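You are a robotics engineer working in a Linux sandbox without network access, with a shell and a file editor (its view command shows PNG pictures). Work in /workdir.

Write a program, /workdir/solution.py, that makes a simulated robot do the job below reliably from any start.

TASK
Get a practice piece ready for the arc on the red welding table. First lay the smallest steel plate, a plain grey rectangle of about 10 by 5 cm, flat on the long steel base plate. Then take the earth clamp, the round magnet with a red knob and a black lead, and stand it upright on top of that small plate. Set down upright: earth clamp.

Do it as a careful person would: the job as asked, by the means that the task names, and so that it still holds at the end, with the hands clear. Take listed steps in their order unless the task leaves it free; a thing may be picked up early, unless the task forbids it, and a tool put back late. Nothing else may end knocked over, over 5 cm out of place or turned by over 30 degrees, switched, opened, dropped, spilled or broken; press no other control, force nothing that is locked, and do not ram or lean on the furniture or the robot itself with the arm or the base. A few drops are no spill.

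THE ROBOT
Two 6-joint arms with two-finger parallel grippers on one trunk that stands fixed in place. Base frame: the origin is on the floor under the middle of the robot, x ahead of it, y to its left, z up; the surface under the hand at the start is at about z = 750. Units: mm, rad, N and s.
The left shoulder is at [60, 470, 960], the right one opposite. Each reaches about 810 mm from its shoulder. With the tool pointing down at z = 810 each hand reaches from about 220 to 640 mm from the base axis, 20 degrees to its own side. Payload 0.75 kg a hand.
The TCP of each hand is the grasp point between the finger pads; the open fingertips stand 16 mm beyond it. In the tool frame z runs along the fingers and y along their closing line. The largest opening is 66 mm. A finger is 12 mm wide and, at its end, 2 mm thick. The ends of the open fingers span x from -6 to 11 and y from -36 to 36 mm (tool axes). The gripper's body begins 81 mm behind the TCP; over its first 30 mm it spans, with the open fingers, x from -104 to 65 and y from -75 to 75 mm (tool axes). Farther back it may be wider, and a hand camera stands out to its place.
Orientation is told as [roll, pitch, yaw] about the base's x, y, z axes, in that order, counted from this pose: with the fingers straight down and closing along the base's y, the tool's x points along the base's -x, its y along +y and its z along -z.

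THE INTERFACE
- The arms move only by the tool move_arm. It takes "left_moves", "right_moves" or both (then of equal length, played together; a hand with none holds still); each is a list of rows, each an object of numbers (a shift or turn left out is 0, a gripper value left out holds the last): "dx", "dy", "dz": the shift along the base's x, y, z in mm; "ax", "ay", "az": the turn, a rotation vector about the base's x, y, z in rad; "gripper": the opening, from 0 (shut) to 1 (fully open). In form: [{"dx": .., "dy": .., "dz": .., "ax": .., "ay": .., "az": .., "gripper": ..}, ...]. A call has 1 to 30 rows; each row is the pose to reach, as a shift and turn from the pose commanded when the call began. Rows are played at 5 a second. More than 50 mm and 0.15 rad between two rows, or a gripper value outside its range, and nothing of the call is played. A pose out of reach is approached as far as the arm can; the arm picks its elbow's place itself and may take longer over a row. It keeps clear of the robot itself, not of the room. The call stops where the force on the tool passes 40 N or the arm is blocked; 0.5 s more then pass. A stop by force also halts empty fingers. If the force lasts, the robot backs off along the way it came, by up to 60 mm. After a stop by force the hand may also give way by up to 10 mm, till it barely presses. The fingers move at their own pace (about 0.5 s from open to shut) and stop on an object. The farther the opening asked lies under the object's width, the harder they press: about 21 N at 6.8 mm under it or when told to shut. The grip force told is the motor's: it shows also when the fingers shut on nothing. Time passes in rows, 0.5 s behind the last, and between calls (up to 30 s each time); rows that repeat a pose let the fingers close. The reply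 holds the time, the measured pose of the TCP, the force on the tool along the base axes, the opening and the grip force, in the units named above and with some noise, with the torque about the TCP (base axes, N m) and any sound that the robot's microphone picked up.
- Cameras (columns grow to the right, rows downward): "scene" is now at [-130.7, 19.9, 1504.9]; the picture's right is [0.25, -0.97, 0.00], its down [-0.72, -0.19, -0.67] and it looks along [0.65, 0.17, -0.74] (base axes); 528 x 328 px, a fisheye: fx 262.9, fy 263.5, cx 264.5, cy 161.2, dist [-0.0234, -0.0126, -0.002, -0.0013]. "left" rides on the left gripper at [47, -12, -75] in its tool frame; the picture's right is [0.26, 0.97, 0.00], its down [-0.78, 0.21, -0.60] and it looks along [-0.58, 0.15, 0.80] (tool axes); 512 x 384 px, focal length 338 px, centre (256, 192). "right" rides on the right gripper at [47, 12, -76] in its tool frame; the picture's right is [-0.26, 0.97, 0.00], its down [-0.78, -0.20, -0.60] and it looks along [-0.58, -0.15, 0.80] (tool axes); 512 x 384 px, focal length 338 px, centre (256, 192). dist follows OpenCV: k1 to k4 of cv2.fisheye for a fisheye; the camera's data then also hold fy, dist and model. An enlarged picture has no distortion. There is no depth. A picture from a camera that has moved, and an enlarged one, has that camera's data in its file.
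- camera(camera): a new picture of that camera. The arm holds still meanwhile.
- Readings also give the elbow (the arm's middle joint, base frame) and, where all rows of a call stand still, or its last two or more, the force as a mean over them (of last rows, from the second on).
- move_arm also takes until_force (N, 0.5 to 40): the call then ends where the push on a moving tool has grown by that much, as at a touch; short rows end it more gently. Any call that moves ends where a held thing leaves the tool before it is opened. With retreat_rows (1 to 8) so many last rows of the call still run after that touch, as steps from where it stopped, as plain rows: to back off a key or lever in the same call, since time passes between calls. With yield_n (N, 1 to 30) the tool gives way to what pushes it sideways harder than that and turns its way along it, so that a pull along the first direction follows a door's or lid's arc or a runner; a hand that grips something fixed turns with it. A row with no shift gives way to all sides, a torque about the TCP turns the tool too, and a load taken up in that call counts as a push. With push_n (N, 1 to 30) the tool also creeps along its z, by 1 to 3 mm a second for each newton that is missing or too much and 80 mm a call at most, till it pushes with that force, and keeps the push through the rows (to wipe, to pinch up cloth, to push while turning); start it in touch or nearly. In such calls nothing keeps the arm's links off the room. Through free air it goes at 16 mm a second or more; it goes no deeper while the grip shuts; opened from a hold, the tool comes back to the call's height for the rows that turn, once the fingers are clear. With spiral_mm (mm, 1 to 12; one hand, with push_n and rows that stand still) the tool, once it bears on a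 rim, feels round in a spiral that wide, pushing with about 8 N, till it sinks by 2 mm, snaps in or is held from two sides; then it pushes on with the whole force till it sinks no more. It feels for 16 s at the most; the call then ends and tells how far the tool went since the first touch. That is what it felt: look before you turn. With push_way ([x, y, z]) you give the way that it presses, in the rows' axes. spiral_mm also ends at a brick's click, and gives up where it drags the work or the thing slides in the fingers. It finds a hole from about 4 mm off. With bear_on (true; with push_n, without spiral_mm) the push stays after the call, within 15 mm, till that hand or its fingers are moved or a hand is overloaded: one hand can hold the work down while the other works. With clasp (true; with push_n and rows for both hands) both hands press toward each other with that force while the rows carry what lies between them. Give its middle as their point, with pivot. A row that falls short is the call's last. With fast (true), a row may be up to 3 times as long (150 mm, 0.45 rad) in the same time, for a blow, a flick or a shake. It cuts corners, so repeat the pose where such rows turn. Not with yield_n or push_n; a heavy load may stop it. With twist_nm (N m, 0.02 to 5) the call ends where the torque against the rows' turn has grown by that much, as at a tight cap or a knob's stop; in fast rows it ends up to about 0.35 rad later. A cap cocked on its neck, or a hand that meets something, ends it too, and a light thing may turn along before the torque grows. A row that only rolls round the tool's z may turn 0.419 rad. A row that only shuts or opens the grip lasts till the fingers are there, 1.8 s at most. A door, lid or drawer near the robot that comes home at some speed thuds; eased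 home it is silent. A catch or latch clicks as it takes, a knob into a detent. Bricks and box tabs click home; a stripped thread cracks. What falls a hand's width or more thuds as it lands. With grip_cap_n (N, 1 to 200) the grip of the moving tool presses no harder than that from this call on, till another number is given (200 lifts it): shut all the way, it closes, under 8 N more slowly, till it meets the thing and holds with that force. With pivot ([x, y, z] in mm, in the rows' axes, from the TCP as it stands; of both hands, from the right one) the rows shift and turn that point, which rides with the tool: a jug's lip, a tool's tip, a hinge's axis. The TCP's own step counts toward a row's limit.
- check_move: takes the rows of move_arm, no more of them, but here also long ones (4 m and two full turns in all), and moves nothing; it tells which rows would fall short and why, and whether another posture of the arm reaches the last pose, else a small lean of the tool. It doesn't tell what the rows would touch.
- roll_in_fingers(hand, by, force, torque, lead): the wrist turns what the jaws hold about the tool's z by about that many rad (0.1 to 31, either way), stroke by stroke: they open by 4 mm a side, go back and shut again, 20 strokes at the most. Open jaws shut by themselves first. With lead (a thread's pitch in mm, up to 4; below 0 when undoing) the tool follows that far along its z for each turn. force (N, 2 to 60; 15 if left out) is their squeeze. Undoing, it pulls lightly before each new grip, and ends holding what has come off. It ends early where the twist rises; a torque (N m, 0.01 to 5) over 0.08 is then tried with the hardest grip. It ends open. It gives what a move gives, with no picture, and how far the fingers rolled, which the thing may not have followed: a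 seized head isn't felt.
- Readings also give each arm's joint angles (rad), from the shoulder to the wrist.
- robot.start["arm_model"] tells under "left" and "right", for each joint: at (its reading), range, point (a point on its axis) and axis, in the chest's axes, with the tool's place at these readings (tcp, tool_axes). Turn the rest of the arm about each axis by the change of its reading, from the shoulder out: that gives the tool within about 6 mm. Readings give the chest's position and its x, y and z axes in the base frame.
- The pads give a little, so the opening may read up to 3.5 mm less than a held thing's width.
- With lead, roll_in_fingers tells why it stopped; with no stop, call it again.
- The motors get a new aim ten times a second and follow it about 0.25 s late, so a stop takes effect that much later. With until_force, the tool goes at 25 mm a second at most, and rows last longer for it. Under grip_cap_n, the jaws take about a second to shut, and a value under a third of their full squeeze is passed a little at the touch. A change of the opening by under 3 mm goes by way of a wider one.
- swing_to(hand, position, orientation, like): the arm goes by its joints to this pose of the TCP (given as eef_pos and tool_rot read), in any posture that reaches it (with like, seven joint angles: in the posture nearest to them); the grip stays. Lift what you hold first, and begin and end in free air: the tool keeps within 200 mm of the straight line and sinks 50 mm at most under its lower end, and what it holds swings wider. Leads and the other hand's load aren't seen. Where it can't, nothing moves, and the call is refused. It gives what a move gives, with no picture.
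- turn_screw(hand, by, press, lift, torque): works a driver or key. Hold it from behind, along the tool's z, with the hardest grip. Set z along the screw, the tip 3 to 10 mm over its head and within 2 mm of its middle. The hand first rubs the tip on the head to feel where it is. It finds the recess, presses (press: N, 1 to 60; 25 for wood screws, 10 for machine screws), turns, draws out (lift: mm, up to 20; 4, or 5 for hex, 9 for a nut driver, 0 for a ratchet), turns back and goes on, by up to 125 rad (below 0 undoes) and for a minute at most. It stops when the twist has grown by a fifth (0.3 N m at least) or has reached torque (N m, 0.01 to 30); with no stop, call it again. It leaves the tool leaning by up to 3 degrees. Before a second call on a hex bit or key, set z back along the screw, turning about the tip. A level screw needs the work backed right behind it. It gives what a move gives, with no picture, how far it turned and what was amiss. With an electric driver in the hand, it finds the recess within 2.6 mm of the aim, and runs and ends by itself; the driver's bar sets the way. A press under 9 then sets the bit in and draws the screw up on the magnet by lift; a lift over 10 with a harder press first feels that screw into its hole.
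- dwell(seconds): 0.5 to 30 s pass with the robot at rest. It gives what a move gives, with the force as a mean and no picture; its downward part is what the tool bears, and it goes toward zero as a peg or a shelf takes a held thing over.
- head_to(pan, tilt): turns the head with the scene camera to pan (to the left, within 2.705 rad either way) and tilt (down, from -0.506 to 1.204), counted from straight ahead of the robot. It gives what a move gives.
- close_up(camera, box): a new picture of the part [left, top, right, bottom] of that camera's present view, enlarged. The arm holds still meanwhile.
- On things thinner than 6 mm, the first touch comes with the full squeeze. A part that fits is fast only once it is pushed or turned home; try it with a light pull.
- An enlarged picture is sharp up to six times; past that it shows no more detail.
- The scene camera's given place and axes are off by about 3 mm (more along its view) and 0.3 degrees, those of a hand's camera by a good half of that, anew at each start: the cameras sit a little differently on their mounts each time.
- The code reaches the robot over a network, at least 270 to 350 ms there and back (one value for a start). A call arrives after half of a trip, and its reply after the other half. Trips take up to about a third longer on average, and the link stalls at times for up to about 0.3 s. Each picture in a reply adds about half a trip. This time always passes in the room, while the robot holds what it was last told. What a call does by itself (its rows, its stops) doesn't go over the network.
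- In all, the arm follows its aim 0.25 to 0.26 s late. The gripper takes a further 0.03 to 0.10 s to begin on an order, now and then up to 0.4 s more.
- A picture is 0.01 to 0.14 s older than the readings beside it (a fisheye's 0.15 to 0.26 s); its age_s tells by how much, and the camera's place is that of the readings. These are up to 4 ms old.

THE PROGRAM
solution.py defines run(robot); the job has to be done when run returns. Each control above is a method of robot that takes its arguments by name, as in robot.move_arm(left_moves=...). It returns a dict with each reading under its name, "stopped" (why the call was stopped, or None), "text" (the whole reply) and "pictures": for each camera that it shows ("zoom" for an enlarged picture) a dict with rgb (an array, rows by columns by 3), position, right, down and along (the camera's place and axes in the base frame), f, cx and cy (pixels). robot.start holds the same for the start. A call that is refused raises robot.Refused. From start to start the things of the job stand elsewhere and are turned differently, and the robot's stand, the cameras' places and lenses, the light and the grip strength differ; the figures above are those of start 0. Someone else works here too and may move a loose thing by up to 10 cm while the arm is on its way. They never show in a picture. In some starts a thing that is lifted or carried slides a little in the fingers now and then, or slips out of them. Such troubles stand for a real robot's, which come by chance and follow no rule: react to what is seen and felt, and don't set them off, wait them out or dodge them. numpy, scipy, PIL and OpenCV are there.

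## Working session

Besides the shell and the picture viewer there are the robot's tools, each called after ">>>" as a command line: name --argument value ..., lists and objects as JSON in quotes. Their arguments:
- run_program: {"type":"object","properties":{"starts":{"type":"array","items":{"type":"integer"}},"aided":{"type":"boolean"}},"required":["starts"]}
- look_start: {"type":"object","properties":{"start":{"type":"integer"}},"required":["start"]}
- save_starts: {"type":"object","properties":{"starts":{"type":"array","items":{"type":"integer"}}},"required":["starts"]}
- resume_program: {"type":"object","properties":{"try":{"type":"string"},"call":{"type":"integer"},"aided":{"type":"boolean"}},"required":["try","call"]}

Start 0 reads:
t: 0.0
left_eef_pos: [441.5, 247.1, 966.8]
left_tool_rot: [0.007, 0.012, -0.002]
left_force: [0.4, 0.1, 0.1]
left_wrist_torque: [-0.04, 0.01, 0.02]
left_gripper_width: 65.9
left_grip_force: 0.1
left_joint angles: [0.529, 0.318, 0.0, 1.452, 0.0, 1.384, 0.525]
left_elbow: [187.6, 392.3, 1224.7]
right_eef_pos: [335.6, -113.3, 1041.7]
right_tool_rot: [-0.011, 0.006, 0.0]
right_force: [-0.8, -1.0, 0.5]
right_wrist_torque: [-0.04, 0.04, -0.02]
right_gripper_width: 66.2
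right_grip_force: 0.0
right_joint angles: [0.913, 0.332, 0.0, 1.182, 0.0, 1.641, 0.911]
right_elbow: [152.1, -349.7, 1223.9]
chest position: [0.0, -0.0, 960.0]
chest axes: [[1.0, -0.0002, 0.0], [0.0002, 1.0, 0.0], [0.0, 0.0, 1.0]]
head pan, tilt: [0.255, 0.838]
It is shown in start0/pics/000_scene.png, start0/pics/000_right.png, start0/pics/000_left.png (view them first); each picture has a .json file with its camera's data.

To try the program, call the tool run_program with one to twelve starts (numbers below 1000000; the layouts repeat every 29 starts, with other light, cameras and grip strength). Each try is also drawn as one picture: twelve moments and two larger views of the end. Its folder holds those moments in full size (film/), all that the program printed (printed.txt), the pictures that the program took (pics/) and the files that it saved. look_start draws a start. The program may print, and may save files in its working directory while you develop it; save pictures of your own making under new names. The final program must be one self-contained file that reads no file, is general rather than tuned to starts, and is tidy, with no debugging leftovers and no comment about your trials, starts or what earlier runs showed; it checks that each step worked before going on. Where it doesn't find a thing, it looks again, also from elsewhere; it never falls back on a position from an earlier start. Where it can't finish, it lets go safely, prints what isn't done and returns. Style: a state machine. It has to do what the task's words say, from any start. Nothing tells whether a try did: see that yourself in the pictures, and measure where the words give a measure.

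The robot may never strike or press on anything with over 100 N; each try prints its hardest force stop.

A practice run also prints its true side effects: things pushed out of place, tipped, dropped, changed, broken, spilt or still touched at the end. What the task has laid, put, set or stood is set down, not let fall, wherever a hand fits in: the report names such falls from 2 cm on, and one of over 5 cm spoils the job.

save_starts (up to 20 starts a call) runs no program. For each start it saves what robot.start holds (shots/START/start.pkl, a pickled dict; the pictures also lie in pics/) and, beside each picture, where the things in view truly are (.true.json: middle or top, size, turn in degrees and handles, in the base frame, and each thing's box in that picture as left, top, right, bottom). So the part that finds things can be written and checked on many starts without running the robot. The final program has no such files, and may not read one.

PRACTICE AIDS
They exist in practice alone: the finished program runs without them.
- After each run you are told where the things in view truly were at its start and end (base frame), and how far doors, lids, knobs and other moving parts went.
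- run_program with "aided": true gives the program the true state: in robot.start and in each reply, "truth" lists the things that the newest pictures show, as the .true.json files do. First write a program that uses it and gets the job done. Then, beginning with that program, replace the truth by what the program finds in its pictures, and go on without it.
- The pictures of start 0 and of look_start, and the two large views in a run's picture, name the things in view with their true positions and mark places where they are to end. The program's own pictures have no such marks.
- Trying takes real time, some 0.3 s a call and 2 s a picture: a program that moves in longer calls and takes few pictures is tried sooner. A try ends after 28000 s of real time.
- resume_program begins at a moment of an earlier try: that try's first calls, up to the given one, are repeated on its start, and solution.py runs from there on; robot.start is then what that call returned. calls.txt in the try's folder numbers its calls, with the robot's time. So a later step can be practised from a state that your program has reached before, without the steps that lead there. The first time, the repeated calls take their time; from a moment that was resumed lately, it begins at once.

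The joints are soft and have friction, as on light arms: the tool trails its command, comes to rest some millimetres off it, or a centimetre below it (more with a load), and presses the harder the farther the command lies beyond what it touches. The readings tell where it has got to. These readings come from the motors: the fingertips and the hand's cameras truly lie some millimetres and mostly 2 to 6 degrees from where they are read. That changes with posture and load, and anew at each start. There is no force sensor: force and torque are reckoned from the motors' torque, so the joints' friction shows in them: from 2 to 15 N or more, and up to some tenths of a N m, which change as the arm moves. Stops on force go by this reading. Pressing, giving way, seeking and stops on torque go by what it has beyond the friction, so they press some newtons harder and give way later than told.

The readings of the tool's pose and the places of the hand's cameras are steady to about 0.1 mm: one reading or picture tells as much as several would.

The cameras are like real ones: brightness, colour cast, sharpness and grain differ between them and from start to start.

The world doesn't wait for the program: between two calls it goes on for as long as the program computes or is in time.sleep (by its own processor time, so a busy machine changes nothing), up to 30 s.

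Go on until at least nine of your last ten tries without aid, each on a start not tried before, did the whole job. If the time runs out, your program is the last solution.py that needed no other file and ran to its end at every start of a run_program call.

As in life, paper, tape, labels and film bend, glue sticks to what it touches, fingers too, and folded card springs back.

```bash
cd /workdir; ls -laR . | head -50; cat start0/pics/*.json; nproc; free -g; python3 -c "import cv2, scipy, numpy; print(cv2.__version__, scipy.__version__, numpy.__version__)"
```

```text
.:
total 16
drwxr-xr-x  4 agent agent 4096 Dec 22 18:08 .
drwxr-xr-x 22 root  root  4096 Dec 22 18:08 ..
drwxr-xr-x  2 agent agent 4096 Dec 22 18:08 pics
drwxr-xr-x  3 agent agent 4096 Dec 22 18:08 start0

./pics:
total 8
drwxr-xr-x 2 agent agent 4096 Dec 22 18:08 .
drwxr-xr-x 4 agent agent 4096 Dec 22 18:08 ..

./start0:
total 12
drwxr-xr-x 3 agent agent 4096 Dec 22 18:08 .
drwxr-xr-x 4 agent agent 4096 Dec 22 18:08 ..
drwxr-xr-x 2 agent agent 4096 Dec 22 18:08 pics

./start0/pics:
total 748
drwxr-xr-x 2 agent agent   4096 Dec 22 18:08 .
drwxr-xr-x 3 agent agent   4096 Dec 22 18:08 ..
-rw-r--r-- 1 agent agent    196 Jan  1  1970 000_left.json
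-rw-r--r-- 1 agent agent 230925 Jan  1  1970 000_left.png
-rw-r--r-- 1 agent agent    199 Jan  1  1970 000_right.json
-rw-r--r-- 1 agent agent 237582 Jan  1  1970 000_right.png
-rw-r--r-- 1 agent agent    274 Jan  1  1970 000_scene.json
-rw-r--r-- 1 agent agent 266715 Jan  1  1970 000_scene.png
{"position": [393.3, 234.2, 1043.4], "right": [-0.2525, 0.9675, 0.0088], "down": [0.7835, 0.1992, 0.5886], "along": [0.5677, 0.1556, -0.8084], "f": 337.9, "cx": 256.0, "cy": 192.0, "age_s": 0.023}{"position": [289.0, -100.4, 1116.9], "right": [0.2563, 0.9665, -0.0122], "down": [0.7805, -0.1995, 0.5925], "along": [0.5703, -0.1613, -0.8054], "f": 337.9, "cx": 256.0, "cy": 192.0, "age_s": 0.033}{"position": [-130.7, 19.9, 1504.9], "right": [0.2526, -0.9676, 0.0], "down": [-0.7186, -0.1876, -0.6696], "along": [0.6479, 0.1692, -0.7427], "f": 262.9, "cx": 264.5, "cy": 161.2, "fy": 263.5, "dist": [-0.0234, -0.0126, -0.002, -0.0013], "model": "fisheye", "age_s": 0.206}2
               total        used        free      shared  buff/cache   available
Mem:               3           0           3           0           0           3
Swap:              0           0           0
4.12.0 1.16.1 2.3.5
```

View /workdir/start0/pics/000_scene.png

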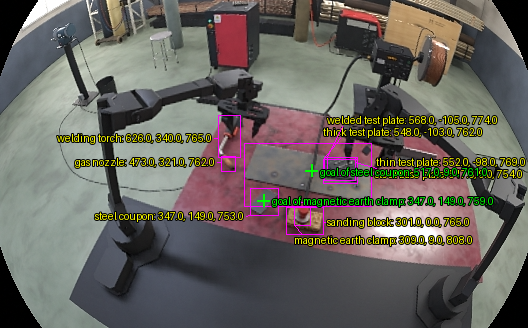

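View /workdir/start0/pics/000_right.png

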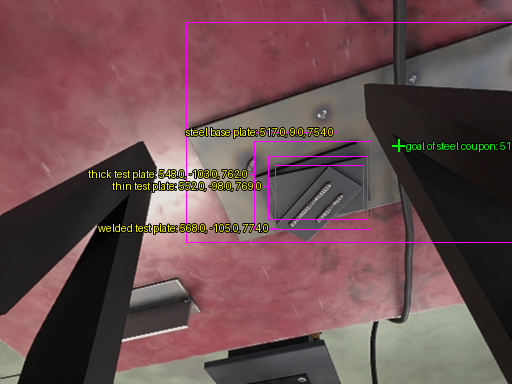

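View /workdir/start0/pics/000_left.png

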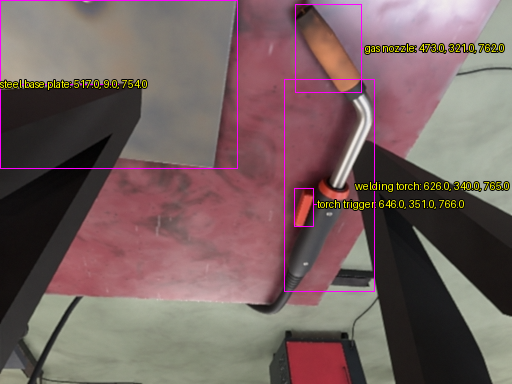

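>>> save_starts --starts '[0,1,2,3,4,5,6,7,8,9,10,11,12,13,14,15,16,17,18,19]'

```text
shots/0: start.pkl, pics/000_scene.true.json, pics/000_right.true.json, pics/000_left.true.json
shots/1: start.pkl, pics/000_scene.true.json, pics/000_right.true.json, pics/000_left.true.json
shots/2: start.pkl, pics/000_scene.true.json, pics/000_right.true.json, pics/000_left.true.json
shots/3: start.pkl, pics/000_scene.true.json, pics/000_right.true.json, pics/000_left.true.json
shots/4: start.pkl, pics/000_scene.true.json, pics/000_right.true.json, pics/000_left.true.json
shots/5: start.pkl, pics/000_scene.true.json, pics/000_right.true.json, pics/000_left.true.json
shots/6: start.pkl, pics/000_scene.true.json, pics/000_right.true.json, pics/000_left.true.json
shots/7: start.pkl, pics/000_scene.true.json, pics/000_right.true.json, pics/000_left.true.json
shots/8: start.pkl, pics/000_scene.true.json, pics/000_right.true.json, pics/000_left.true.json
shots/9: start.pkl, pics/000_scene.true.json, pics/000_right.true.json, pics/000_left.true.json
shots/10: start.pkl, pics/000_scene.true.json, pics/000_right.true.json, pics/000_left.true.json
shots/11: start.pkl, pics/000_scene.true.json, pics/000_right.true.json, pics/000_left.true.json
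shots/12: start.pkl, pics/000_scene.true.json, pics/000_right.true.json, pics/000_left.true.json
shots/13: start.pkl, pics/000_scene.true.json, pics/000_right.true.json, pics/000_left.true.json
shots/14: start.pkl, pics/000_scene.true.json, pics/000_right.true.json, pics/000_left.true.json
shots/15: start.pkl, pics/000_scene.true.json, pics/000_right.true.json, pics/000_left.true.json
shots/16: start.pkl, pics/000_scene.true.json, pics/000_right.true.json, pics/000_left.true.json
shots/17: start.pkl, pics/000_scene.true.json, pics/000_right.true.json, pics/000_left.true.json
shots/18: start.pkl, pics/000_scene.true.json, pics/000_right.true.json, pics/000_left.true.json
shots/19: start.pkl, pics/000_scene.true.json, pics/000_right.true.json, pics/000_left.true.json
```

```bash
cd /workdir; ls -R shots/0; cat shots/0/pics/000_scene.true.json; echo; python3 -c "
import pickle
d=pickle.load(open('shots/0/start.pkl','rb'))
for k,v in d.items():
    if k=='pictures':
        for c,p in v.items(): print(c,{a:(b if a!='rgb' else b.shape) for a,b in p.items()})
    else: print(k,repr(v))
"
```

```text
shots/0:
pics
start.pkl

shots/0/pics:
000_left.json
000_left.png
000_left.true.json
000_right.json
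000_right.png
000_right.true.json
000_scene.json
000_scene.png
000_scene.true.json
{"time_s": 0.0, "things": [{"name": "steel coupon", "centre": [347.0, 149.0, 753.0], "size": [100.0, 50.0, 6.0], "yaw": -21.0, "tilt": 0, "foot_top_z": [750.0, 756.0], "box": [250, 188, 278, 215]}, {"name": "steel base plate", "centre": [517.0, 9.0, 754.0], "size": [470.0, 185.0, 8.0], "yaw": -90.0, "tilt": 0, "foot_top_z": [750.0, 758.0], "box": [244, 143, 371, 206]}, {"name": "magnetic earth clamp", "centre": [309.0, 9.0, 808.0], "size": [48.0, 74.0, 56.0], "yaw": -90.0, "tilt": 1, "foot_top_z": [780.0, 836.0], "box": [294, 202, 310, 225]}, {"name": "gas nozzle", "centre": [473.0, 321.0, 762.0], "size": [21.0, 20.0, 70.0], "yaw": -40.0, "tilt": 95, "foot_top_z": [749.0, 776.0], "box": [221, 156, 235, 171]}, {"name": "sanding block", "centre": [301.0, 0.0, 765.0], "size": [110.0, 62.0, 30.0], "yaw": -90.0, "tilt": 0, "foot_top_z": [750.0, 780.0], "box": [286, 207, 323, 234]}, {"name": "torch trigger", "centre": [646.0, 351.0, 766.0], "handles": [[648.0, 345.0, 765.0]], "moves": "slides", "axis": [0.0, 0.99, 0.11], "now": -0.0, "shut_open": [0.0, 5.0]}, {"name": "welding torch", "centre": [626.0, 340.0, 765.0], "size": [230.0, 37.0, 289.0], "yaw": -40.0, "tilt": 95, "foot_top_z": [726.0, 803.0], "handles": [[703.0, 375.0, 768.0]], "box": [218, 115, 240, 157]}, {"name": "thin test plate", "centre": [552.0, -98.0, 769.0], "size": [115.0, 80.0, 6.0], "yaw": -95.0, "tilt": 0, "foot_top_z": [766.0, 772.0], "box": [324, 157, 355, 180]}, {"name": "thick test plate", "centre": [548.0, -103.0, 762.0], "size": [130.0, 90.0, 8.0], "yaw": -87.0, "tilt": 0, "foot_top_z": [758.0, 766.0], "box": [323, 159, 357, 183]}, {"name": "welded test plate", "centre": [568.0, -105.0, 774.0], "size": [110.0, 55.0, 5.0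], "yaw": -52.0, "tilt": 0, "foot_top_z": [772.0, 777.0], "box": [327, 157, 357, 175]}]}
stopped None
text 't: 0.0\nleft_eef_pos: [441.5, 247.1, 966.8]\nleft_tool_rot: [0.007, 0.012, -0.002]\nleft_force: [0.4, 0.1, 0.1]\nleft_wrist_torque: [-0.04, 0.01, 0.02]\nleft_gripper_width: 65.9\nleft_grip_force: 0.1\nleft_joint angles: [0.529, 0.318, 0.0, 1.452, 0.0, 1.384, 0.525]\nleft_elbow: [187.6, 392.3, 1224.7]\nright_eef_pos: [335.6, -113.3, 1041.7]\nright_tool_rot: [-0.011, 0.006, 0.0]\nright_force: [-0.8, -1.0, 0.5]\nright_wrist_torque: [-0.04, 0.04, -0.02]\nright_gripper_width: 66.2\nright_grip_force: 0.0\nright_joint angles: [0.913, 0.332, 0.0, 1.182, 0.0, 1.641, 0.911]\nright_elbow: [152.1, -349.7, 1223.9]\nchest position: [0.0, -0.0, 960.0]\nchest axes: [[1.0, -0.0002, 0.0], [0.0002, 1.0, 0.0], [0.0, 0.0, 1.0]]\nhead pan, tilt: [0.255, 0.838]'
t 0.0
left_eef_pos [441.5, 247.1, 966.8]
left_tool_rot [0.007, 0.012, -0.002]
left_force [0.4, 0.1, 0.1]
left_wrist_torque [-0.04, 0.01, 0.02]
left_gripper_width 65.9
left_grip_force 0.1
left_joint angles [0.529, 0.318, 0.0, 1.452, 0.0, 1.384, 0.525]
left_elbow [187.6, 392.3, 1224.7]
right_eef_pos [335.6, -113.3, 1041.7]
right_tool_rot [-0.011, 0.006, 0.0]
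right_force [-0.8, -1.0, 0.5]
right_wrist_torque [-0.04, 0.04, -0.02]
right_gripper_width 66.2
right_grip_force 0.0
right_joint angles [0.913, 0.332, 0.0, 1.182, 0.0, 1.641, 0.911]
right_elbow [152.1, -349.7, 1223.9]
chest position [0.0, -0.0, 960.0]
chest axes [[1.0, -0.0002, 0.0], [0.0002, 1.0, 0.0], [0.0, 0.0, 1.0]]
head pan, tilt [0.255, 0.838]
scene {'position': array([-130.7,   19.9, 1504.9]), 'right': array([ 0.2526, -0.9676,  0.    ]), 'down': array([-0.7186, -0.1876, -0.6696]), 'along': array([ 0.6479,  0.1692, -0.7427]), 'f': 262.9, 'cx': 264.5, 'cy': 161.2, 'fy': 263.5, 'dist': array([-0.0234, -0.0126, -0.002 , -0.0013]), 'model': 'fisheye', 'age_s': 0.206, 'rgb': (328, 528, 3)}
right {'position': array([ 289. , -100.4, 1116.9]), 'right': array([ 0.2563,  0.9665, -0.0122]), 'down': array([ 0.7805, -0.1995,  0.5925]), 'along': array([ 0.5703, -0.1613, -0.8054]), 'f': 337.9, 'cx': 256.0, 'cy': 192.0, 'age_s': 0.033, 'rgb': (384, 512, 3)}
left {'position': array([ 393.3,  234.2, 1043.4]), 'right': array([-0.2525,  0.9675,  0.0088]), 'down': array([0.7835, 0.1992, 0.5886]), 'along': array([ 0.5677,  0.1556, -0.8084]), 'f': 337.9, 'cx': 256.0, 'cy': 192.0, 'age_s': 0.023, 'rgb': (384, 512, 3)}
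arm_model {'left': {'at': [0.52883, 0.31852, 0.0, 1.45299, 0.00087, 1.38405, 0.52587], 'range': [[-3.05433, 3.05433], [-1.81514, 1.22173], [0.0, 0.0], [0.03491, 3.10669], [-3.05433, 3.05433], [-1.8326, 2.19911], [-3.05433, 3.05433]], 'point': [[60.0, 470.0, -48.0], [60.0, 470.0, 0.0], [60.0, 470.0, 0.0], [189.9, 394.1, 266.3], [359.2, 295.2, 226.4], [443.8, 245.8, 206.5], [442.5, 246.4, 101.8]], 'axis': [[0.0, 0.0, -1.0], [0.5045, 0.8634, 0.0], [0.0, 0.0, 0.0], [0.5045, 0.8634, 0.0], [-0.8461, 0.4944, 0.1993], [0.5043, 0.8635, -0.0008], [0.0123, -0.0062, 0.9999]], 'slides': [False, False, False, False, False, False, False], 'tcp': [441.4, 247.0, 6.8], 'tool_axes': [[-0.9999, 0.0019, 0.0115], [0.002, 1.0, 0.0062], [-0.0115, 0.0062, -0.9999]]}, 'right': {'at': [0.91263, 0.33196, 0.0, 1.18176, 0.0, 1.64148, 0.91089], 'range': [[-3.05433, 3.05433], [-1.81514, 1.22173], [0.0, 0.0], [0.03491, 3.10669], [-3.05433, 3.05433], [-1.8326, 2.19911], [-3.05433, 3.05433]], 'point': [[60.0, -470.0, -48.1], [60.0, -470.0, 0.0], [60.0, -470.0, 0.0], [154.2, -348.1, 264.2], [276.4, -190.1, 275.6], [337.4, -111.1, 281.3], [336.5, -112.3, 176.6]], 'axis': [[0.0, 0.0, 1.0], [-0.7912, 0.6116, 0.0], [0.0, 0.0, 0.0], [-0.7912, 0.6116, 0.0], [0.6106, 0.7899, 0.0571], [-0.7912, 0.6116, 0.0001], [-0.0083, -0.0107, -0.9999]], 'slides': [False, False, False, False, False, False, False], 'tcp': [335.8, -113.3, 81.6], 'tool_axes': [[-1.0, -0.001, 0.0075], [-0.0011, 0.9999, -0.0106], [-0.0075, -0.0107, -0.9999]]}}
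```

>>> save_starts --starts '[20,21,22,23,24,25,26,27,28]'

```text
shots/20: start.pkl, pics/000_scene.true.json, pics/000_right.true.json, pics/000_left.true.json
shots/21: start.pkl, pics/000_scene.true.json, pics/000_right.true.json, pics/000_left.true.json
shots/22: start.pkl, pics/000_scene.true.json, pics/000_right.true.json, pics/000_left.true.json
shots/23: start.pkl, pics/000_scene.true.json, pics/000_right.true.json, pics/000_left.true.json
shots/24: start.pkl, pics/000_scene.true.json, pics/000_right.true.json, pics/000_left.true.json
shots/25: start.pkl, pics/000_scene.true.json, pics/000_right.true.json, pics/000_left.true.json
shots/26: start.pkl, pics/000_scene.true.json, pics/000_right.true.json, pics/000_left.true.json
shots/27: start.pkl, pics/000_scene.true.json, pics/000_right.true.json, pics/000_left.true.json
shots/28: start.pkl, pics/000_scene.true.json, pics/000_right.true.json, pics/000_left.true.json
```

```bash
cd /workdir; mkdir -p dev; cat > dev/tab.py <<'E'
import json,pickle,numpy as np
from PIL import Image
for s in range(29):
    d=pickle.load(open(f'shots/{s}/start.pkl','rb'))
    T={}
    for c in ['scene','left','right']:
        for t in json.load(open(f'shots/{s}/pics/000_{c}.true.json'))['things']: T[t['name']]=t
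    print(s,d['left_eef_pos'],d['right_eef_pos'],d['head pan, tilt'],d['chest position'], d['pictures']['scene']['position'])
    for n,t in T.items():
        if 'size' in t and n not in('gas nozzle',): print('    ',n,t['centre'],t['size'],t['yaw'],t['tilt'],t['foot_top_z'])
for k in range(4):
    ims=[np.array(Image.open(f'shots/{s}/pics/000_scene.png').convert('RGB')) if s<29 else np.zeros((328,528,3),np.uint8) for s in range(9*k,9*k+9)]
    Image.fromarray(np.vstack([np.hstack(ims[i*3:i*3+3]) for i in range(3)])).save(f'dev/m{k}.png')
E
python3 dev/tab.py
```

```text
0 [441.5, 247.1, 966.8] [335.6, -113.3, 1041.7] [0.255, 0.838] [0.0, -0.0, 960.0] [-130.7   19.9 1504.9]
     steel coupon [347.0, 149.0, 753.0] [100.0, 50.0, 6.0] -21.0 0 [750.0, 756.0]
     steel base plate [517.0, 9.0, 754.0] [470.0, 185.0, 8.0] -90.0 0 [750.0, 758.0]
     magnetic earth clamp [309.0, 9.0, 808.0] [48.0, 74.0, 56.0] -90.0 1 [780.0, 836.0]
     sanding block [301.0, 0.0, 765.0] [110.0, 62.0, 30.0] -90.0 0 [750.0, 780.0]
     welding torch [626.0, 340.0, 765.0] [230.0, 37.0, 289.0] -40.0 95 [726.0, 803.0]
     thin test plate [552.0, -98.0, 769.0] [115.0, 80.0, 6.0] -95.0 0 [766.0, 772.0]
     thick test plate [548.0, -103.0, 762.0] [130.0, 90.0, 8.0] -87.0 0 [758.0, 766.0]
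     welded test plate [568.0, -105.0, 774.0] [110.0, 55.0, 5.0] -52.0 0 [772.0, 777.0]
1 [439.6, 243.8, 942.2] [402.2, -111.9, 958.7] [-0.387, 0.948] [-0.1, -0.0, 959.9] [-139.5  -27.4 1496.6]
     steel coupon [341.0, 145.0, 753.0] [100.0, 50.0, 6.0] 88.0 0 [750.0, 756.0]
     steel base plate [567.0, 9.0, 754.0] [470.0, 185.0, 8.0] -90.0 0 [750.0, 758.0]
     magnetic earth clamp [359.0, 9.0, 808.0] [48.0, 74.0, 56.0] -90.0 1 [780.0, 836.0]
     sanding block [351.0, 0.0, 765.0] [110.0, 62.0, 30.0] -90.0 0 [750.0, 780.0]
     thin test plate [602.0, -98.0, 769.0] [115.0, 80.0, 6.0] -95.0 0 [766.0, 772.0]
     thick test plate [598.0, -103.0, 762.0] [130.0, 90.0, 8.0] -87.0 0 [758.0, 766.0]
     welded test plate [618.0, -105.0, 774.0] [110.0, 55.0, 5.0] -52.0 0 [772.0, 777.0]
     welding torch [676.0, 340.0, 765.0] [230.0, 37.0, 289.0] -40.0 95 [726.0, 803.0]
2 [474.9, 291.3, 940.8] [283.5, -61.9, 1022.5] [-0.414, 0.705] [-0.2, -0.0, 959.9] [-129.4  -34.1 1515.6]
     steel coupon [257.0, 139.0, 753.0] [100.0, 50.0, 6.0] 96.0 0 [750.0, 756.0]
     steel base plate [517.0, 9.0, 754.0] [470.0, 185.0, 8.0] -90.0 0 [750.0, 758.0]
     magnetic earth clamp [309.0, 9.0, 808.0] [48.0, 74.0, 56.0] -90.0 1 [780.0, 836.0]
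     sanding block [301.0, 0.0, 765.0] [110.0, 62.0, 30.0] -90.0 0 [750.0, 780.0]
     welding torch [626.0, 340.0, 765.0] [230.0, 37.0, 289.0] -40.0 95 [726.0, 803.0]
     thin test plate [552.0, -98.0, 769.0] [115.0, 80.0, 6.0] -95.0 0 [766.0, 772.0]
     thick test plate [548.0, -103.0, 762.0] [130.0, 90.0, 8.0] -87.0 0 [758.0, 766.0]
     welded test plate [568.0, -105.0, 774.0] [110.0, 55.0, 5.0] -52.0 0 [772.0, 777.0]
3 [360.8, 210.7, 1024.4] [340.1, -98.8, 1024.8] [0.372, 1.059] [-0.1, -0.0, 960.0] [-145.6   23.9 1488.8]
     steel coupon [276.0, 158.0, 753.0] [100.0, 50.0, 6.0] 112.0 0 [750.0, 756.0]
     steel base plate [567.0, -41.0, 754.0] [470.0, 185.0, 8.0] -90.0 0 [750.0, 758.0]
     magnetic earth clamp [359.0, -41.0, 808.0] [48.0, 74.0, 56.0] -90.0 1 [780.0, 836.0]
     sanding block [351.0, -50.0, 765.0] [110.0, 62.0, 30.0] -90.0 0 [750.0, 780.0]
     thin test plate [602.0, -148.0, 769.0] [115.0, 80.0, 6.0] -95.0 0 [766.0, 772.0]
     thick test plate [598.0, -153.0, 762.0] [130.0, 90.0, 8.0] -87.0 0 [758.0, 766.0]
     welded test plate [618.0, -155.0, 774.0] [110.0, 55.0, 5.0] -52.0 0 [772.0, 777.0]
     welding torch [676.0, 290.0, 765.0] [230.0, 37.0, 289.0] -40.0 95 [726.0, 803.0]
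4 [372.7, 188.7, 941.8] [337.3, -107.9, 990.3] [0.059, 1.086] [-0.0, 0.0, 960.0] [-143.     3.8 1487.1]
     steel coupon [399.0, 148.0, 753.0] [100.0, 50.0, 6.0] 178.0 0 [750.0, 756.0]
     steel base plate [567.0, -41.0, 754.0] [470.0, 185.0, 8.0] -90.0 0 [750.0, 758.0]
     magnetic earth clamp [359.0, -41.0, 808.0] [48.0, 74.0, 56.0] -90.0 1 [780.0, 836.0]
     sanding block [351.0, -50.0, 765.0] [110.0, 62.0, 30.0] -90.0 0 [750.0, 780.0]
     thin test plate [602.0, -148.0, 769.0] [115.0, 80.0, 6.0] -95.0 0 [766.0, 772.0]
     thick test plate [598.0, -153.0, 762.0] [130.0, 90.0, 8.0] -87.0 0 [758.0, 766.0]
     welded test plate [618.0, -155.0, 774.0] [110.0, 55.0, 5.0] -52.0 0 [772.0, 777.0]
     welding torch [676.0, 290.0, 765.0] [230.0, 37.0, 289.0] -40.0 95 [726.0, 803.0]
5 [288.6, 339.9, 1046.9] [289.1, -13.6, 989.3] [0.515, 0.646] [-0.1, 0.0, 959.9] [-131.3   42.8 1520.7]
     steel coupon [292.0, 289.0, 753.0] [100.0, 50.0, 6.0] -68.0 0 [750.0, 756.0]
     steel base plate [467.0, 59.0, 754.0] [470.0, 185.0, 8.0] -90.0 0 [750.0, 758.0]
     magnetic earth clamp [259.0, 59.0, 808.0] [48.0, 74.0, 56.0] -90.0 1 [780.0, 836.0]
     sanding block [251.0, 50.0, 765.0] [110.0, 62.0, 30.0] -90.0 0 [750.0, 780.0]
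     thin test plate [502.0, -48.0, 769.0] [115.0, 80.0, 6.0] -95.0 0 [766.0, 772.0]
     thick test plate [498.0, -53.0, 762.0] [130.0, 90.0, 8.0] -87.0 0 [758.0, 766.0]
     welded test plate [518.0, -55.0, 774.0] [110.0, 55.0, 5.0] -52.0 0 [772.0, 777.0]
     welding torch [576.0, 390.0, 765.0] [230.0, 37.0, 289.0] -40.0 95 [726.0, 803.0]
6 [371.4, 325.1, 1007.4] [350.1, -50.5, 963.9] [-0.047, 1.068] [-0.1, 0.0, 960.0] [-141.8   -3.1 1488.2]
     steel coupon [334.0, 241.0, 753.0] [100.0, 50.0, 6.0] 58.0 0 [750.0, 756.0]
     steel base plate [517.0, 9.0, 754.0] [470.0, 185.0, 8.0] -90.0 0 [750.0, 758.0]
     magnetic earth clamp [309.0, 9.0, 808.0] [48.0, 74.0, 56.0] -90.0 1 [780.0, 836.0]
     sanding block [301.0, 0.0, 765.0] [110.0, 62.0, 30.0] -90.0 0 [750.0, 780.0]
     thin test plate [552.0, -98.0, 769.0] [115.0, 80.0, 6.0] -95.0 0 [766.0, 772.0]
     thick test plate [548.0, -103.0, 762.0] [130.0, 90.0, 8.0] -87.0 0 [758.0, 766.0]
     welded test plate [568.0, -105.0, 774.0] [110.0, 55.0, 5.0] -52.0 0 [772.0, 777.0]
     welding torch [626.0, 340.0, 765.0] [230.0, 37.0, 289.0] -40.0 95 [726.0, 803.0]
7 [358.9, 215.5, 986.5] [341.4, -93.1, 997.9] [0.035, 0.571] [-0.1, 0.1, 960.1] [-117.8    3.  1527.4]
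     steel coupon [293.0, 121.0, 753.0] [100.0, 50.0, 6.0] -178.0 0 [750.0, 756.0]
     steel base plate [467.0, 9.0, 754.0] [470.0, 185.0, 8.0] -90.0 0 [750.0, 758.0]
     magnetic earth clamp [259.0, 9.0, 808.0] [48.0, 74.0, 56.0] -90.0 1 [780.0, 836.0]
     sanding block [251.0, 0.0, 765.0] [110.0, 62.0, 30.0] -90.0 0 [750.0, 780.0]
     thin test plate [502.0, -98.0, 769.0] [115.0, 80.0, 6.0] -95.0 0 [766.0, 772.0]
     thick test plate [498.0, -103.0, 762.0] [130.0, 90.0, 8.0] -87.0 0 [758.0, 766.0]
     welded test plate [518.0, -105.0, 774.0] [110.0, 55.0, 5.0] -52.0 0 [772.0, 777.0]
     welding torch [576.0, 340.0, 765.0] [230.0, 37.0, 289.0] -40.0 95 [726.0, 803.0]
8 [348.5, 231.0, 980.0] [327.0, -136.4, 1030.5] [0.124, 1.152] [-0.2, -0.1, 960.0] [-148.     7.4 1482.9]
     steel coupon [297.0, 177.0, 753.0] [100.0, 50.0, 6.0] 8.0 0 [750.0, 756.0]
     steel base plate [517.0, -41.0, 754.0] [470.0, 185.0, 8.0] -90.0 0 [750.0, 758.0]
     magnetic earth clamp [309.0, -41.0, 808.0] [48.0, 74.0, 56.0] -90.0 1 [780.0, 836.0]
     sanding block [301.0, -50.0, 765.0] [110.0, 62.0, 30.0] -90.0 0 [750.0, 780.0]
     thin test plate [552.0, -148.0, 769.0] [115.0, 80.0, 6.0] -95.0 0 [766.0, 772.0]
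     thick test plate [548.0, -153.0, 762.0] [130.0, 90.0, 8.0] -87.0 0 [758.0, 766.0]
     welded test plate [568.0, -155.0, 774.0] [110.0, 55.0, 5.0] -52.0 0 [772.0, 777.0]
     welding torch [626.0, 290.0, 765.0] [230.0, 37.0, 289.0] -40.0 95 [726.0, 803.0]
9 [391.6, 145.7, 957.3] [331.5, -123.4, 1012.9] [0.271, 0.92] [0.0, -0.1, 959.9] [-135.3   19.9 1498.5]
     steel coupon [360.0, 94.0, 753.0] [100.0, 50.0, 6.0] 58.0 0 [750.0, 756.0]
     steel base plate [517.0, -41.0, 754.0] [470.0, 185.0, 8.0] -90.0 0 [750.0, 758.0]
     magnetic earth clamp [309.0, -41.0, 808.0] [48.0, 74.0, 56.0] -90.0 1 [780.0, 836.0]
     sanding block [301.0, -50.0, 765.0] [110.0, 62.0, 30.0] -90.0 0 [750.0, 780.0]
     thin test plate [552.0, -148.0, 769.0] [115.0, 80.0, 6.0] -95.0 0 [766.0, 772.0]
     thick test plate [548.0, -153.0, 762.0] [130.0, 90.0, 8.0] -87.0 0 [758.0, 766.0]
     welded test plate [568.0, -155.0, 774.0] [110.0, 55.0, 5.0] -52.0 0 [772.0, 777.0]
     welding torch [626.0, 290.0, 765.0] [230.0, 37.0, 289.0] -40.0 95 [726.0, 803.0]
10 [326.3, 137.0, 1010.2] [325.1, -140.0, 1024.6] [-0.234, 0.878] [-0.1, 0.1, 960.0] [-132.3  -17.8 1501.8]
     steel coupon [296.0, 169.0, 753.0] [100.0, 50.0, 6.0] 174.0 0 [750.0, 756.0]
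     steel base plate [517.0, -41.0, 754.0] [470.0, 185.0, 8.0] -90.0 0 [750.0, 758.0]
     magnetic earth clamp [309.0, -41.0, 808.0] [48.0, 74.0, 56.0] -90.0 1 [780.0, 836.0]
     sanding block [301.0, -50.0, 765.0] [110.0, 62.0, 30.0] -90.0 0 [750.0, 780.0]
     thin test plate [552.0, -148.0, 769.0] [115.0, 80.0, 6.0] -95.0 0 [766.0, 772.0]
     thick test plate [548.0, -153.0, 762.0] [130.0, 90.0, 8.0] -87.0 0 [758.0, 766.0]
     welded test plate [568.0, -155.0, 774.0] [110.0, 55.0, 5.0] -52.0 0 [772.0, 777.0]
     welding torch [626.0, 290.0, 765.0] [230.0, 37.0, 289.0] -40.0 95 [726.0, 803.0]
11 [408.8, 408.5, 968.2] [350.0, -50.0, 957.5] [-0.126, 0.726] [-0.1, 0.1, 960.0] [-123.8  -10.5 1513.9]
     steel coupon [243.0, 280.0, 753.0] [100.0, 50.0, 6.0] 60.0 0 [750.0, 756.0]
     steel base plate [467.0, 9.0, 754.0] [470.0, 185.0, 8.0] -90.0 0 [750.0, 758.0]
     magnetic earth clamp [259.0, 9.0, 808.0] [48.0, 74.0, 56.0] -90.0 1 [780.0, 836.0]
     sanding block [251.0, 0.0, 765.0] [110.0, 62.0, 30.0] -90.0 0 [750.0, 780.0]
     thin test plate [502.0, -98.0, 769.0] [115.0, 80.0, 6.0] -95.0 0 [766.0, 772.0]
     thick test plate [498.0, -103.0, 762.0] [130.0, 90.0, 8.0] -87.0 0 [758.0, 766.0]
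     welded test plate [518.0, -105.0, 774.0] [110.0, 55.0, 5.0] -52.0 0 [772.0, 777.0]
     welding torch [576.0, 340.0, 765.0] [230.0, 37.0, 289.0] -40.0 95 [726.0, 803.0]
12 [402.1, 193.2, 940.2] [334.5, -115.7, 1017.0] [-0.482, 1.136] [-0.1, -0.2, 960.0] [-153.4  -28.1 1483.9]
     steel coupon [307.0, 216.0, 753.0] [100.0, 50.0, 6.0] -97.0 0 [750.0, 756.0]
     steel base plate [517.0, -41.0, 754.0] [470.0, 185.0, 8.0] -90.0 0 [750.0, 758.0]
     magnetic earth clamp [309.0, -41.0, 808.0] [48.0, 74.0, 56.0] -90.0 1 [780.0, 836.0]
     sanding block [301.0, -50.0, 765.0] [110.0, 62.0, 30.0] -90.0 0 [750.0, 780.0]
     thin test plate [552.0, -148.0, 769.0] [115.0, 80.0, 6.0] -95.0 0 [766.0, 772.0]
     thick test plate [548.0, -153.0, 762.0] [130.0, 90.0, 8.0] -87.0 0 [758.0, 766.0]
     welding torch [626.0, 290.0, 765.0] [230.0, 37.0, 289.0] -40.0 95 [726.0, 803.0]
     welded test plate [568.0, -155.0, 774.0] [110.0, 55.0, 5.0] -52.0 0 [772.0, 777.0]
13 [404.0, 371.6, 978.7] [287.9, -33.3, 1004.6] [0.278, 0.881] [0.1, -0.0, 959.8] [-133.4   20.9 1501.4]
     steel coupon [270.0, 213.0, 753.0] [100.0, 50.0, 6.0] 107.0 0 [750.0, 756.0]
     steel base plate [517.0, 59.0, 754.0] [470.0, 185.0, 8.0] -90.0 0 [750.0, 758.0]
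     magnetic earth clamp [309.0, 59.0, 808.0] [48.0, 74.0, 56.0] -90.0 1 [780.0, 836.0]
     sanding block [301.0, 50.0, 765.0] [110.0, 62.0, 30.0] -90.0 0 [750.0, 780.0]
     welding torch [626.0, 390.0, 765.0] [230.0, 37.0, 289.0] -40.0 95 [726.0, 803.0]
     thin test plate [552.0, -48.0, 769.0] [115.0, 80.0, 6.0] -95.0 0 [766.0, 772.0]
     thick test plate [548.0, -53.0, 762.0] [130.0, 90.0, 8.0] -87.0 0 [758.0, 766.0]
     welded test plate [568.0, -55.0, 774.0] [110.0, 55.0, 5.0] -52.0 0 [772.0, 777.0]
14 [351.1, 227.5, 1033.7] [336.2, -110.3, 1041.9] [0.536, 1.201] [-0.0, -0.1, 960.0] [-158.9   28.5 1480.2]
     steel coupon [271.0, 241.0, 753.0] [100.0, 50.0, 6.0] -13.0 0 [750.0, 756.0]
     steel base plate [467.0, -41.0, 754.0] [470.0, 185.0, 8.0] -90.0 0 [750.0, 758.0]
     magnetic earth clamp [259.0, -41.0, 808.0] [48.0, 74.0, 56.0] -90.0 1 [780.0, 836.0]
     sanding block [251.0, -50.0, 765.0] [110.0, 62.0, 30.0] -90.0 0 [750.0, 780.0]
     thin test plate [502.0, -148.0, 769.0] [115.0, 80.0, 6.0] -95.0 0 [766.0, 772.0]
     thick test plate [498.0, -153.0, 762.0] [130.0, 90.0, 8.0] -87.0 0 [758.0, 766.0]
     welded test plate [518.0, -155.0, 774.0] [110.0, 55.0, 5.0] -52.0 0 [772.0, 777.0]
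     welding torch [576.0, 290.0, 765.0] [230.0, 37.0, 289.0] -40.0 95 [726.0, 803.0]
15 [447.7, 248.3, 958.6] [283.5, -60.4, 938.8] [0.51, 0.609] [-0.1, 0.1, 960.0] [-130.1   43.  1524. ]
     steel coupon [365.0, 163.0, 753.0] [100.0, 50.0, 6.0] 76.0 0 [750.0, 756.0]
     steel base plate [567.0, 9.0, 754.0] [470.0, 185.0, 8.0] -90.0 0 [750.0, 758.0]
     magnetic earth clamp [359.0, 9.0, 808.0] [48.0, 74.0, 56.0] -90.0 1 [780.0, 836.0]
     sanding block [351.0, 0.0, 765.0] [110.0, 62.0, 30.0] -90.0 0 [750.0, 780.0]
     welding torch [676.0, 340.0, 765.0] [230.0, 37.0, 289.0] -40.0 95 [726.0, 803.0]
     thin test plate [602.0, -98.0, 769.0] [115.0, 80.0, 6.0] -95.0 0 [766.0, 772.0]
     thick test plate [598.0, -103.0, 762.0] [130.0, 90.0, 8.0] -87.0 0 [758.0, 766.0]
     welded test plate [618.0, -105.0, 774.0] [110.0, 55.0, 5.0] -52.0 0 [772.0, 777.0]
16 [408.4, 89.8, 956.0] [374.9, -184.1, 949.5] [-0.265, 1.201] [0.0, -0.0, 960.0] [-153.1  -14.7 1480.2]
     steel coupon [298.0, 113.0, 753.0] [100.0, 50.0, 6.0] 76.0 0 [750.0, 756.0]
     steel base plate [567.0, -141.0, 754.0] [470.0, 185.0, 8.0] -90.0 0 [750.0, 758.0]
     magnetic earth clamp [359.0, -141.0, 808.0] [48.0, 74.0, 56.0] -90.0 1 [780.0, 836.0]
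     sanding block [351.0, -150.0, 765.0] [110.0, 62.0, 30.0] -90.0 0 [750.0, 780.0]
     thin test plate [602.0, -248.0, 769.0] [115.0, 80.0, 6.0] -95.0 0 [766.0, 772.0]
     thick test plate [598.0, -253.0, 762.0] [130.0, 90.0, 8.0] -87.0 0 [758.0, 766.0]
     welded test plate [618.0, -255.0, 774.0] [110.0, 55.0, 5.0] -52.0 0 [772.0, 777.0]
     welding torch [676.0, 190.0, 765.0] [230.0, 37.0, 289.0] -40.0 95 [726.0, 803.0]
17 [355.0, 267.7, 1026.3] [350.6, -44.4, 964.7] [0.188, 0.937] [-0.1, 0.1, 959.8] [-134.8   13.8 1497.3]
     steel coupon [239.0, 254.0, 753.0] [100.0, 50.0, 6.0] 44.0 0 [750.0, 756.0]
     steel base plate [517.0, 9.0, 754.0] [470.0, 185.0, 8.0] -90.0 0 [750.0, 758.0]
     magnetic earth clamp [309.0, 9.0, 808.0] [48.0, 74.0, 56.0] -90.0 1 [780.0, 836.0]
     sanding block [301.0, 0.0, 765.0] [110.0, 62.0, 30.0] -90.0 0 [750.0, 780.0]
     thin test plate [552.0, -98.0, 769.0] [115.0, 80.0, 6.0] -95.0 0 [766.0, 772.0]
     thick test plate [548.0, -103.0, 762.0] [130.0, 90.0, 8.0] -87.0 0 [758.0, 766.0]
     welded test plate [568.0, -105.0, 774.0] [110.0, 55.0, 5.0] -52.0 0 [772.0, 777.0]
     welding torch [626.0, 340.0, 765.0] [230.0, 37.0, 289.0] -40.0 95 [726.0, 803.0]
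18 [390.3, 382.9, 941.5] [287.5, 29.3, 936.1] [0.578, 0.757] [-0.1, -0.0, 960.0] [-137.9   45.1 1511.3]
     steel coupon [249.0, 314.0, 753.0] [100.0, 50.0, 6.0] 106.0 0 [750.0, 756.0]
     steel base plate [467.0, 59.0, 754.0] [470.0, 185.0, 8.0] -90.0 0 [750.0, 758.0]
     magnetic earth clamp [259.0, 59.0, 808.0] [48.0, 74.0, 56.0] -90.0 1 [780.0, 836.0]
     sanding block [251.0, 50.0, 765.0] [110.0, 62.0, 30.0] -90.0 0 [750.0, 780.0]
     thin test plate [502.0, -48.0, 769.0] [115.0, 80.0, 6.0] -95.0 0 [766.0, 772.0]
     welding torch [576.0, 390.0, 765.0] [230.0, 37.0, 289.0] -40.0 95 [726.0, 803.0]
     thick test plate [498.0, -53.0, 762.0] [130.0, 90.0, 8.0] -87.0 0 [758.0, 766.0]
     welded test plate [518.0, -55.0, 774.0] [110.0, 55.0, 5.0] -52.0 0 [772.0, 777.0]
19 [451.0, 327.4, 956.3] [404.3, -102.7, 959.9] [0.499, 1.021] [0.0, 0.1, 960.0] [-147.    32.7 1491.3]
     steel coupon [353.0, 155.0, 753.0] [100.0, 50.0, 6.0] 175.0 0 [750.0, 756.0]
     steel base plate [517.0, 59.0, 754.0] [470.0, 185.0, 8.0] -90.0 0 [750.0, 758.0]
     magnetic earth clamp [309.0, 59.0, 808.0] [48.0, 74.0, 56.0] -90.0 1 [780.0, 836.0]
     thin test plate [552.0, -48.0, 769.0] [115.0, 80.0, 6.0] -95.0 0 [766.0, 772.0]
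     thick test plate [548.0, -53.0, 762.0] [130.0, 90.0, 8.0] -87.0 0 [758.0, 766.0]
     welded test plate [568.0, -55.0, 774.0] [110.0, 55.0, 5.0] -52.0 0 [772.0, 777.0]
     sanding block [301.0, 50.0, 765.0] [110.0, 62.0, 30.0] -90.0 0 [750.0, 780.0]
     welding torch [626.0, 390.0, 765.0] [230.0, 37.0, 289.0] -40.0 95 [726.0, 803.0]
20 [408.7, 295.0, 1003.2] [286.3, -39.7, 957.3] [0.422, 0.78] [-0.0, -0.1, 960.0] [-132.6   33.5 1509.4]
     steel coupon [364.0, 253.0, 753.0] [100.0, 50.0, 6.0] -88.0 0 [750.0, 756.0]
     steel base plate [517.0, 59.0, 754.0] [470.0, 185.0, 8.0] -90.0 0 [750.0, 758.0]
     magnetic earth clamp [309.0, 59.0, 808.0] [48.0, 74.0, 56.0] -90.0 1 [780.0, 836.0]
     sanding block [301.0, 50.0, 765.0] [110.0, 62.0, 30.0] -90.0 0 [750.0, 780.0]
     thin test plate [552.0, -48.0, 769.0] [115.0, 80.0, 6.0] -95.0 0 [766.0, 772.0]
     thick test plate [548.0, -53.0, 762.0] [130.0, 90.0, 8.0] -87.0 0 [758.0, 766.0]
     welded test plate [568.0, -55.0, 774.0] [110.0, 55.0, 5.0] -52.0 0 [772.0, 777.0]
     welding torch [626.0, 390.0, 765.0] [230.0, 37.0, 289.0] -40.0 95 [726.0, 803.0]
21 [415.9, 263.8, 1042.8] [400.3, -119.3, 968.1] [-0.447, 1.012] [-0.0, 0.0, 959.8] [-144.9  -29.8 1491.9]
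     steel coupon [285.0, 175.0, 753.0] [100.0, 50.0, 6.0] -147.0 0 [750.0, 756.0]
     steel base plate [467.0, 9.0, 754.0] [470.0, 185.0, 8.0] -90.0 0 [750.0, 758.0]
     magnetic earth clamp [259.0, 9.0, 808.0] [48.0, 74.0, 56.0] -90.0 1 [780.0, 836.0]
     thin test plate [502.0, -98.0, 769.0] [115.0, 80.0, 6.0] -95.0 0 [766.0, 772.0]
     welded test plate [518.0, -105.0, 774.0] [110.0, 55.0, 5.0] -52.0 0 [772.0, 777.0]
     thick test plate [498.0, -103.0, 762.0] [130.0, 90.0, 8.0] -87.0 0 [758.0, 766.0]
     sanding block [251.0, 0.0, 765.0] [110.0, 62.0, 30.0] -90.0 0 [750.0, 780.0]
     welding torch [576.0, 340.0, 765.0] [230.0, 37.0, 289.0] -40.0 95 [726.0, 803.0]
22 [459.2, 301.0, 1005.4] [347.7, -64.3, 987.6] [-0.021, 0.55] [-0.1, -0.1, 959.9] [-117.2   -1.9 1529.4]
     steel coupon [335.0, 175.0, 753.0] [100.0, 50.0, 6.0] -108.0 0 [750.0, 756.0]
     steel base plate [567.0, 9.0, 754.0] [470.0, 185.0, 8.0] -90.0 0 [750.0, 758.0]
     magnetic earth clamp [359.0, 9.0, 808.0] [48.0, 74.0, 56.0] -90.0 1 [780.0, 836.0]
     sanding block [351.0, 0.0, 765.0] [110.0, 62.0, 30.0] -90.0 0 [750.0, 780.0]
     thin test plate [602.0, -98.0, 769.0] [115.0, 80.0, 6.0] -95.0 0 [766.0, 772.0]
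     thick test plate [598.0, -103.0, 762.0] [130.0, 90.0, 8.0] -87.0 0 [758.0, 766.0]
     welded test plate [618.0, -105.0, 774.0] [110.0, 55.0, 5.0] -52.0 0 [772.0, 777.0]
     welding torch [676.0, 340.0, 765.0] [230.0, 37.0, 289.0] -40.0 95 [726.0, 803.0]
23 [368.4, 198.3, 957.8] [337.2, -108.2, 1002.3] [0.489, 0.874] [-0.0, -0.0, 960.1] [-139.1   36.1 1501.9]
     steel coupon [292.0, 155.0, 753.0] [100.0, 50.0, 6.0] 84.0 0 [750.0, 756.0]
     steel base plate [517.0, 9.0, 754.0] [470.0, 185.0, 8.0] -90.0 0 [750.0, 758.0]
     magnetic earth clamp [309.0, 9.0, 808.0] [48.0, 74.0, 56.0] -90.0 1 [780.0, 836.0]
     sanding block [301.0, 0.0, 765.0] [110.0, 62.0, 30.0] -90.0 0 [750.0, 780.0]
     thin test plate [552.0, -98.0, 769.0] [115.0, 80.0, 6.0] -95.0 0 [766.0, 772.0]
     thick test plate [548.0, -103.0, 762.0] [130.0, 90.0, 8.0] -87.0 0 [758.0, 766.0]
     welded test plate [568.0, -105.0, 774.0] [110.0, 55.0, 5.0] -52.0 0 [772.0, 777.0]
     welding torch [626.0, 340.0, 765.0] [230.0, 37.0, 289.0] -40.0 95 [726.0, 803.0]
24 [410.0, 251.7, 968.8] [399.8, -121.7, 939.5] [0.031, 1.098] [0.0, 0.0, 960.0] [-143.8    2.  1486.2]
     steel coupon [288.0, 203.0, 753.0] [100.0, 50.0, 6.0] -72.0 0 [750.0, 756.0]
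     steel base plate [517.0, 9.0, 754.0] [470.0, 185.0, 8.0] -90.0 0 [750.0, 758.0]
     magnetic earth clamp [309.0, 9.0, 808.0] [48.0, 74.0, 56.0] -90.0 1 [780.0, 836.0]
     thin test plate [552.0, -98.0, 769.0] [115.0, 80.0, 6.0] -95.0 0 [766.0, 772.0]
     thick test plate [548.0, -103.0, 762.0] [130.0, 90.0, 8.0] -87.0 0 [758.0, 766.0]
     sanding block [301.0, 0.0, 765.0] [110.0, 62.0, 30.0] -90.0 0 [750.0, 780.0]
     welded test plate [568.0, -105.0, 774.0] [110.0, 55.0, 5.0] -52.0 0 [772.0, 777.0]
     welding torch [626.0, 340.0, 765.0] [230.0, 37.0, 289.0] -40.0 95 [726.0, 803.0]
25 [440.6, 347.2, 994.0] [285.9, -48.6, 1041.3] [0.08, 1.047] [-0.0, 0.2, 959.9] [-140.5    5.4 1489.5]
     steel coupon [337.0, 186.0, 753.0] [100.0, 50.0, 6.0] -91.0 0 [750.0, 756.0]
     steel base plate [517.0, 59.0, 754.0] [470.0, 185.0, 8.0] -90.0 0 [750.0, 758.0]
     magnetic earth clamp [309.0, 59.0, 808.0] [48.0, 74.0, 56.0] -90.0 1 [780.0, 836.0]
     sanding block [301.0, 50.0, 765.0] [110.0, 62.0, 30.0] -90.0 0 [750.0, 780.0]
     welding torch [626.0, 390.0, 765.0] [230.0, 37.0, 289.0] -40.0 95 [726.0, 803.0]
     thin test plate [552.0, -48.0, 769.0] [115.0, 80.0, 6.0] -95.0 0 [766.0, 772.0]
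     thick test plate [548.0, -53.0, 762.0] [130.0, 90.0, 8.0] -87.0 0 [758.0, 766.0]
     welded test plate [568.0, -55.0, 774.0] [110.0, 55.0, 5.0] -52.0 0 [772.0, 777.0]
26 [430.8, 292.6, 1030.4] [282.2, -65.1, 1029.8] [0.042, 1.096] [-0.0, 0.1, 959.9] [-143.6    2.7 1486.4]
     steel coupon [256.0, 223.0, 753.0] [100.0, 50.0, 6.0] 169.0 0 [750.0, 756.0]
     steel base plate [517.0, 9.0, 754.0] [470.0, 185.0, 8.0] -90.0 0 [750.0, 758.0]
     magnetic earth clamp [309.0, 9.0, 808.0] [48.0, 74.0, 56.0] -90.0 1 [780.0, 836.0]
     sanding block [301.0, 0.0, 765.0] [110.0, 62.0, 30.0] -90.0 0 [750.0, 780.0]
     welding torch [626.0, 340.0, 765.0] [230.0, 37.0, 289.0] -40.0 95 [726.0, 803.0]
     thin test plate [552.0, -98.0, 769.0] [115.0, 80.0, 6.0] -95.0 0 [766.0, 772.0]
     thick test plate [548.0, -103.0, 762.0] [130.0, 90.0, 8.0] -87.0 0 [758.0, 766.0]
     welded test plate [568.0, -105.0, 774.0] [110.0, 55.0, 5.0] -52.0 0 [772.0, 777.0]
27 [315.8, 160.4, 1031.0] [338.7, -102.6, 999.7] [0.101, 0.974] [0.1, 0.0, 960.2] [-136.1    7.2 1494.6]
     steel coupon [327.0, 194.0, 753.0] [100.0, 50.0, 6.0] 165.0 0 [750.0, 756.0]
     steel base plate [567.0, -41.0, 754.0] [470.0, 185.0, 8.0] -90.0 0 [750.0, 758.0]
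     magnetic earth clamp [359.0, -41.0, 808.0] [48.0, 74.0, 56.0] -90.0 1 [780.0, 836.0]
     sanding block [351.0, -50.0, 765.0] [110.0, 62.0, 30.0] -90.0 0 [750.0, 780.0]
     thin test plate [602.0, -148.0, 769.0] [115.0, 80.0, 6.0] -95.0 0 [766.0, 772.0]
     thick test plate [598.0, -153.0, 762.0] [130.0, 90.0, 8.0] -87.0 0 [758.0, 766.0]
     welded test plate [618.0, -155.0, 774.0] [110.0, 55.0, 5.0] -52.0 0 [772.0, 777.0]
28 [380.6, 172.1, 943.9] [377.9, -179.1, 970.2] [0.216, 0.773] [-0.1, 0.1, 959.9] [-127.    17.6 1510. ]
     steel coupon [337.0, 157.0, 753.0] [100.0, 50.0, 6.0] 68.0 0 [750.0, 756.0]
     steel base plate [567.0, -41.0, 754.0] [470.0, 185.0, 8.0] -90.0 0 [750.0, 758.0]
     magnetic earth clamp [359.0, -41.0, 808.0] [48.0, 74.0, 56.0] -90.0 1 [780.0, 836.0]
     sanding block [351.0, -50.0, 765.0] [110.0, 62.0, 30.0] -90.0 0 [750.0, 780.0]
     thin test plate [602.0, -148.0, 769.0] [115.0, 80.0, 6.0] -95.0 0 [766.0, 772.0]
     thick test plate [598.0, -153.0, 762.0] [130.0, 90.0, 8.0] -87.0 0 [758.0, 766.0]
     welded test plate [618.0, -155.0, 774.0] [110.0, 55.0, 5.0] -52.0 0 [772.0, 777.0]
     welding torch [676.0, 290.0, 765.0] [230.0, 37.0, 289.0] -40.0 95 [726.0, 803.0]
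```

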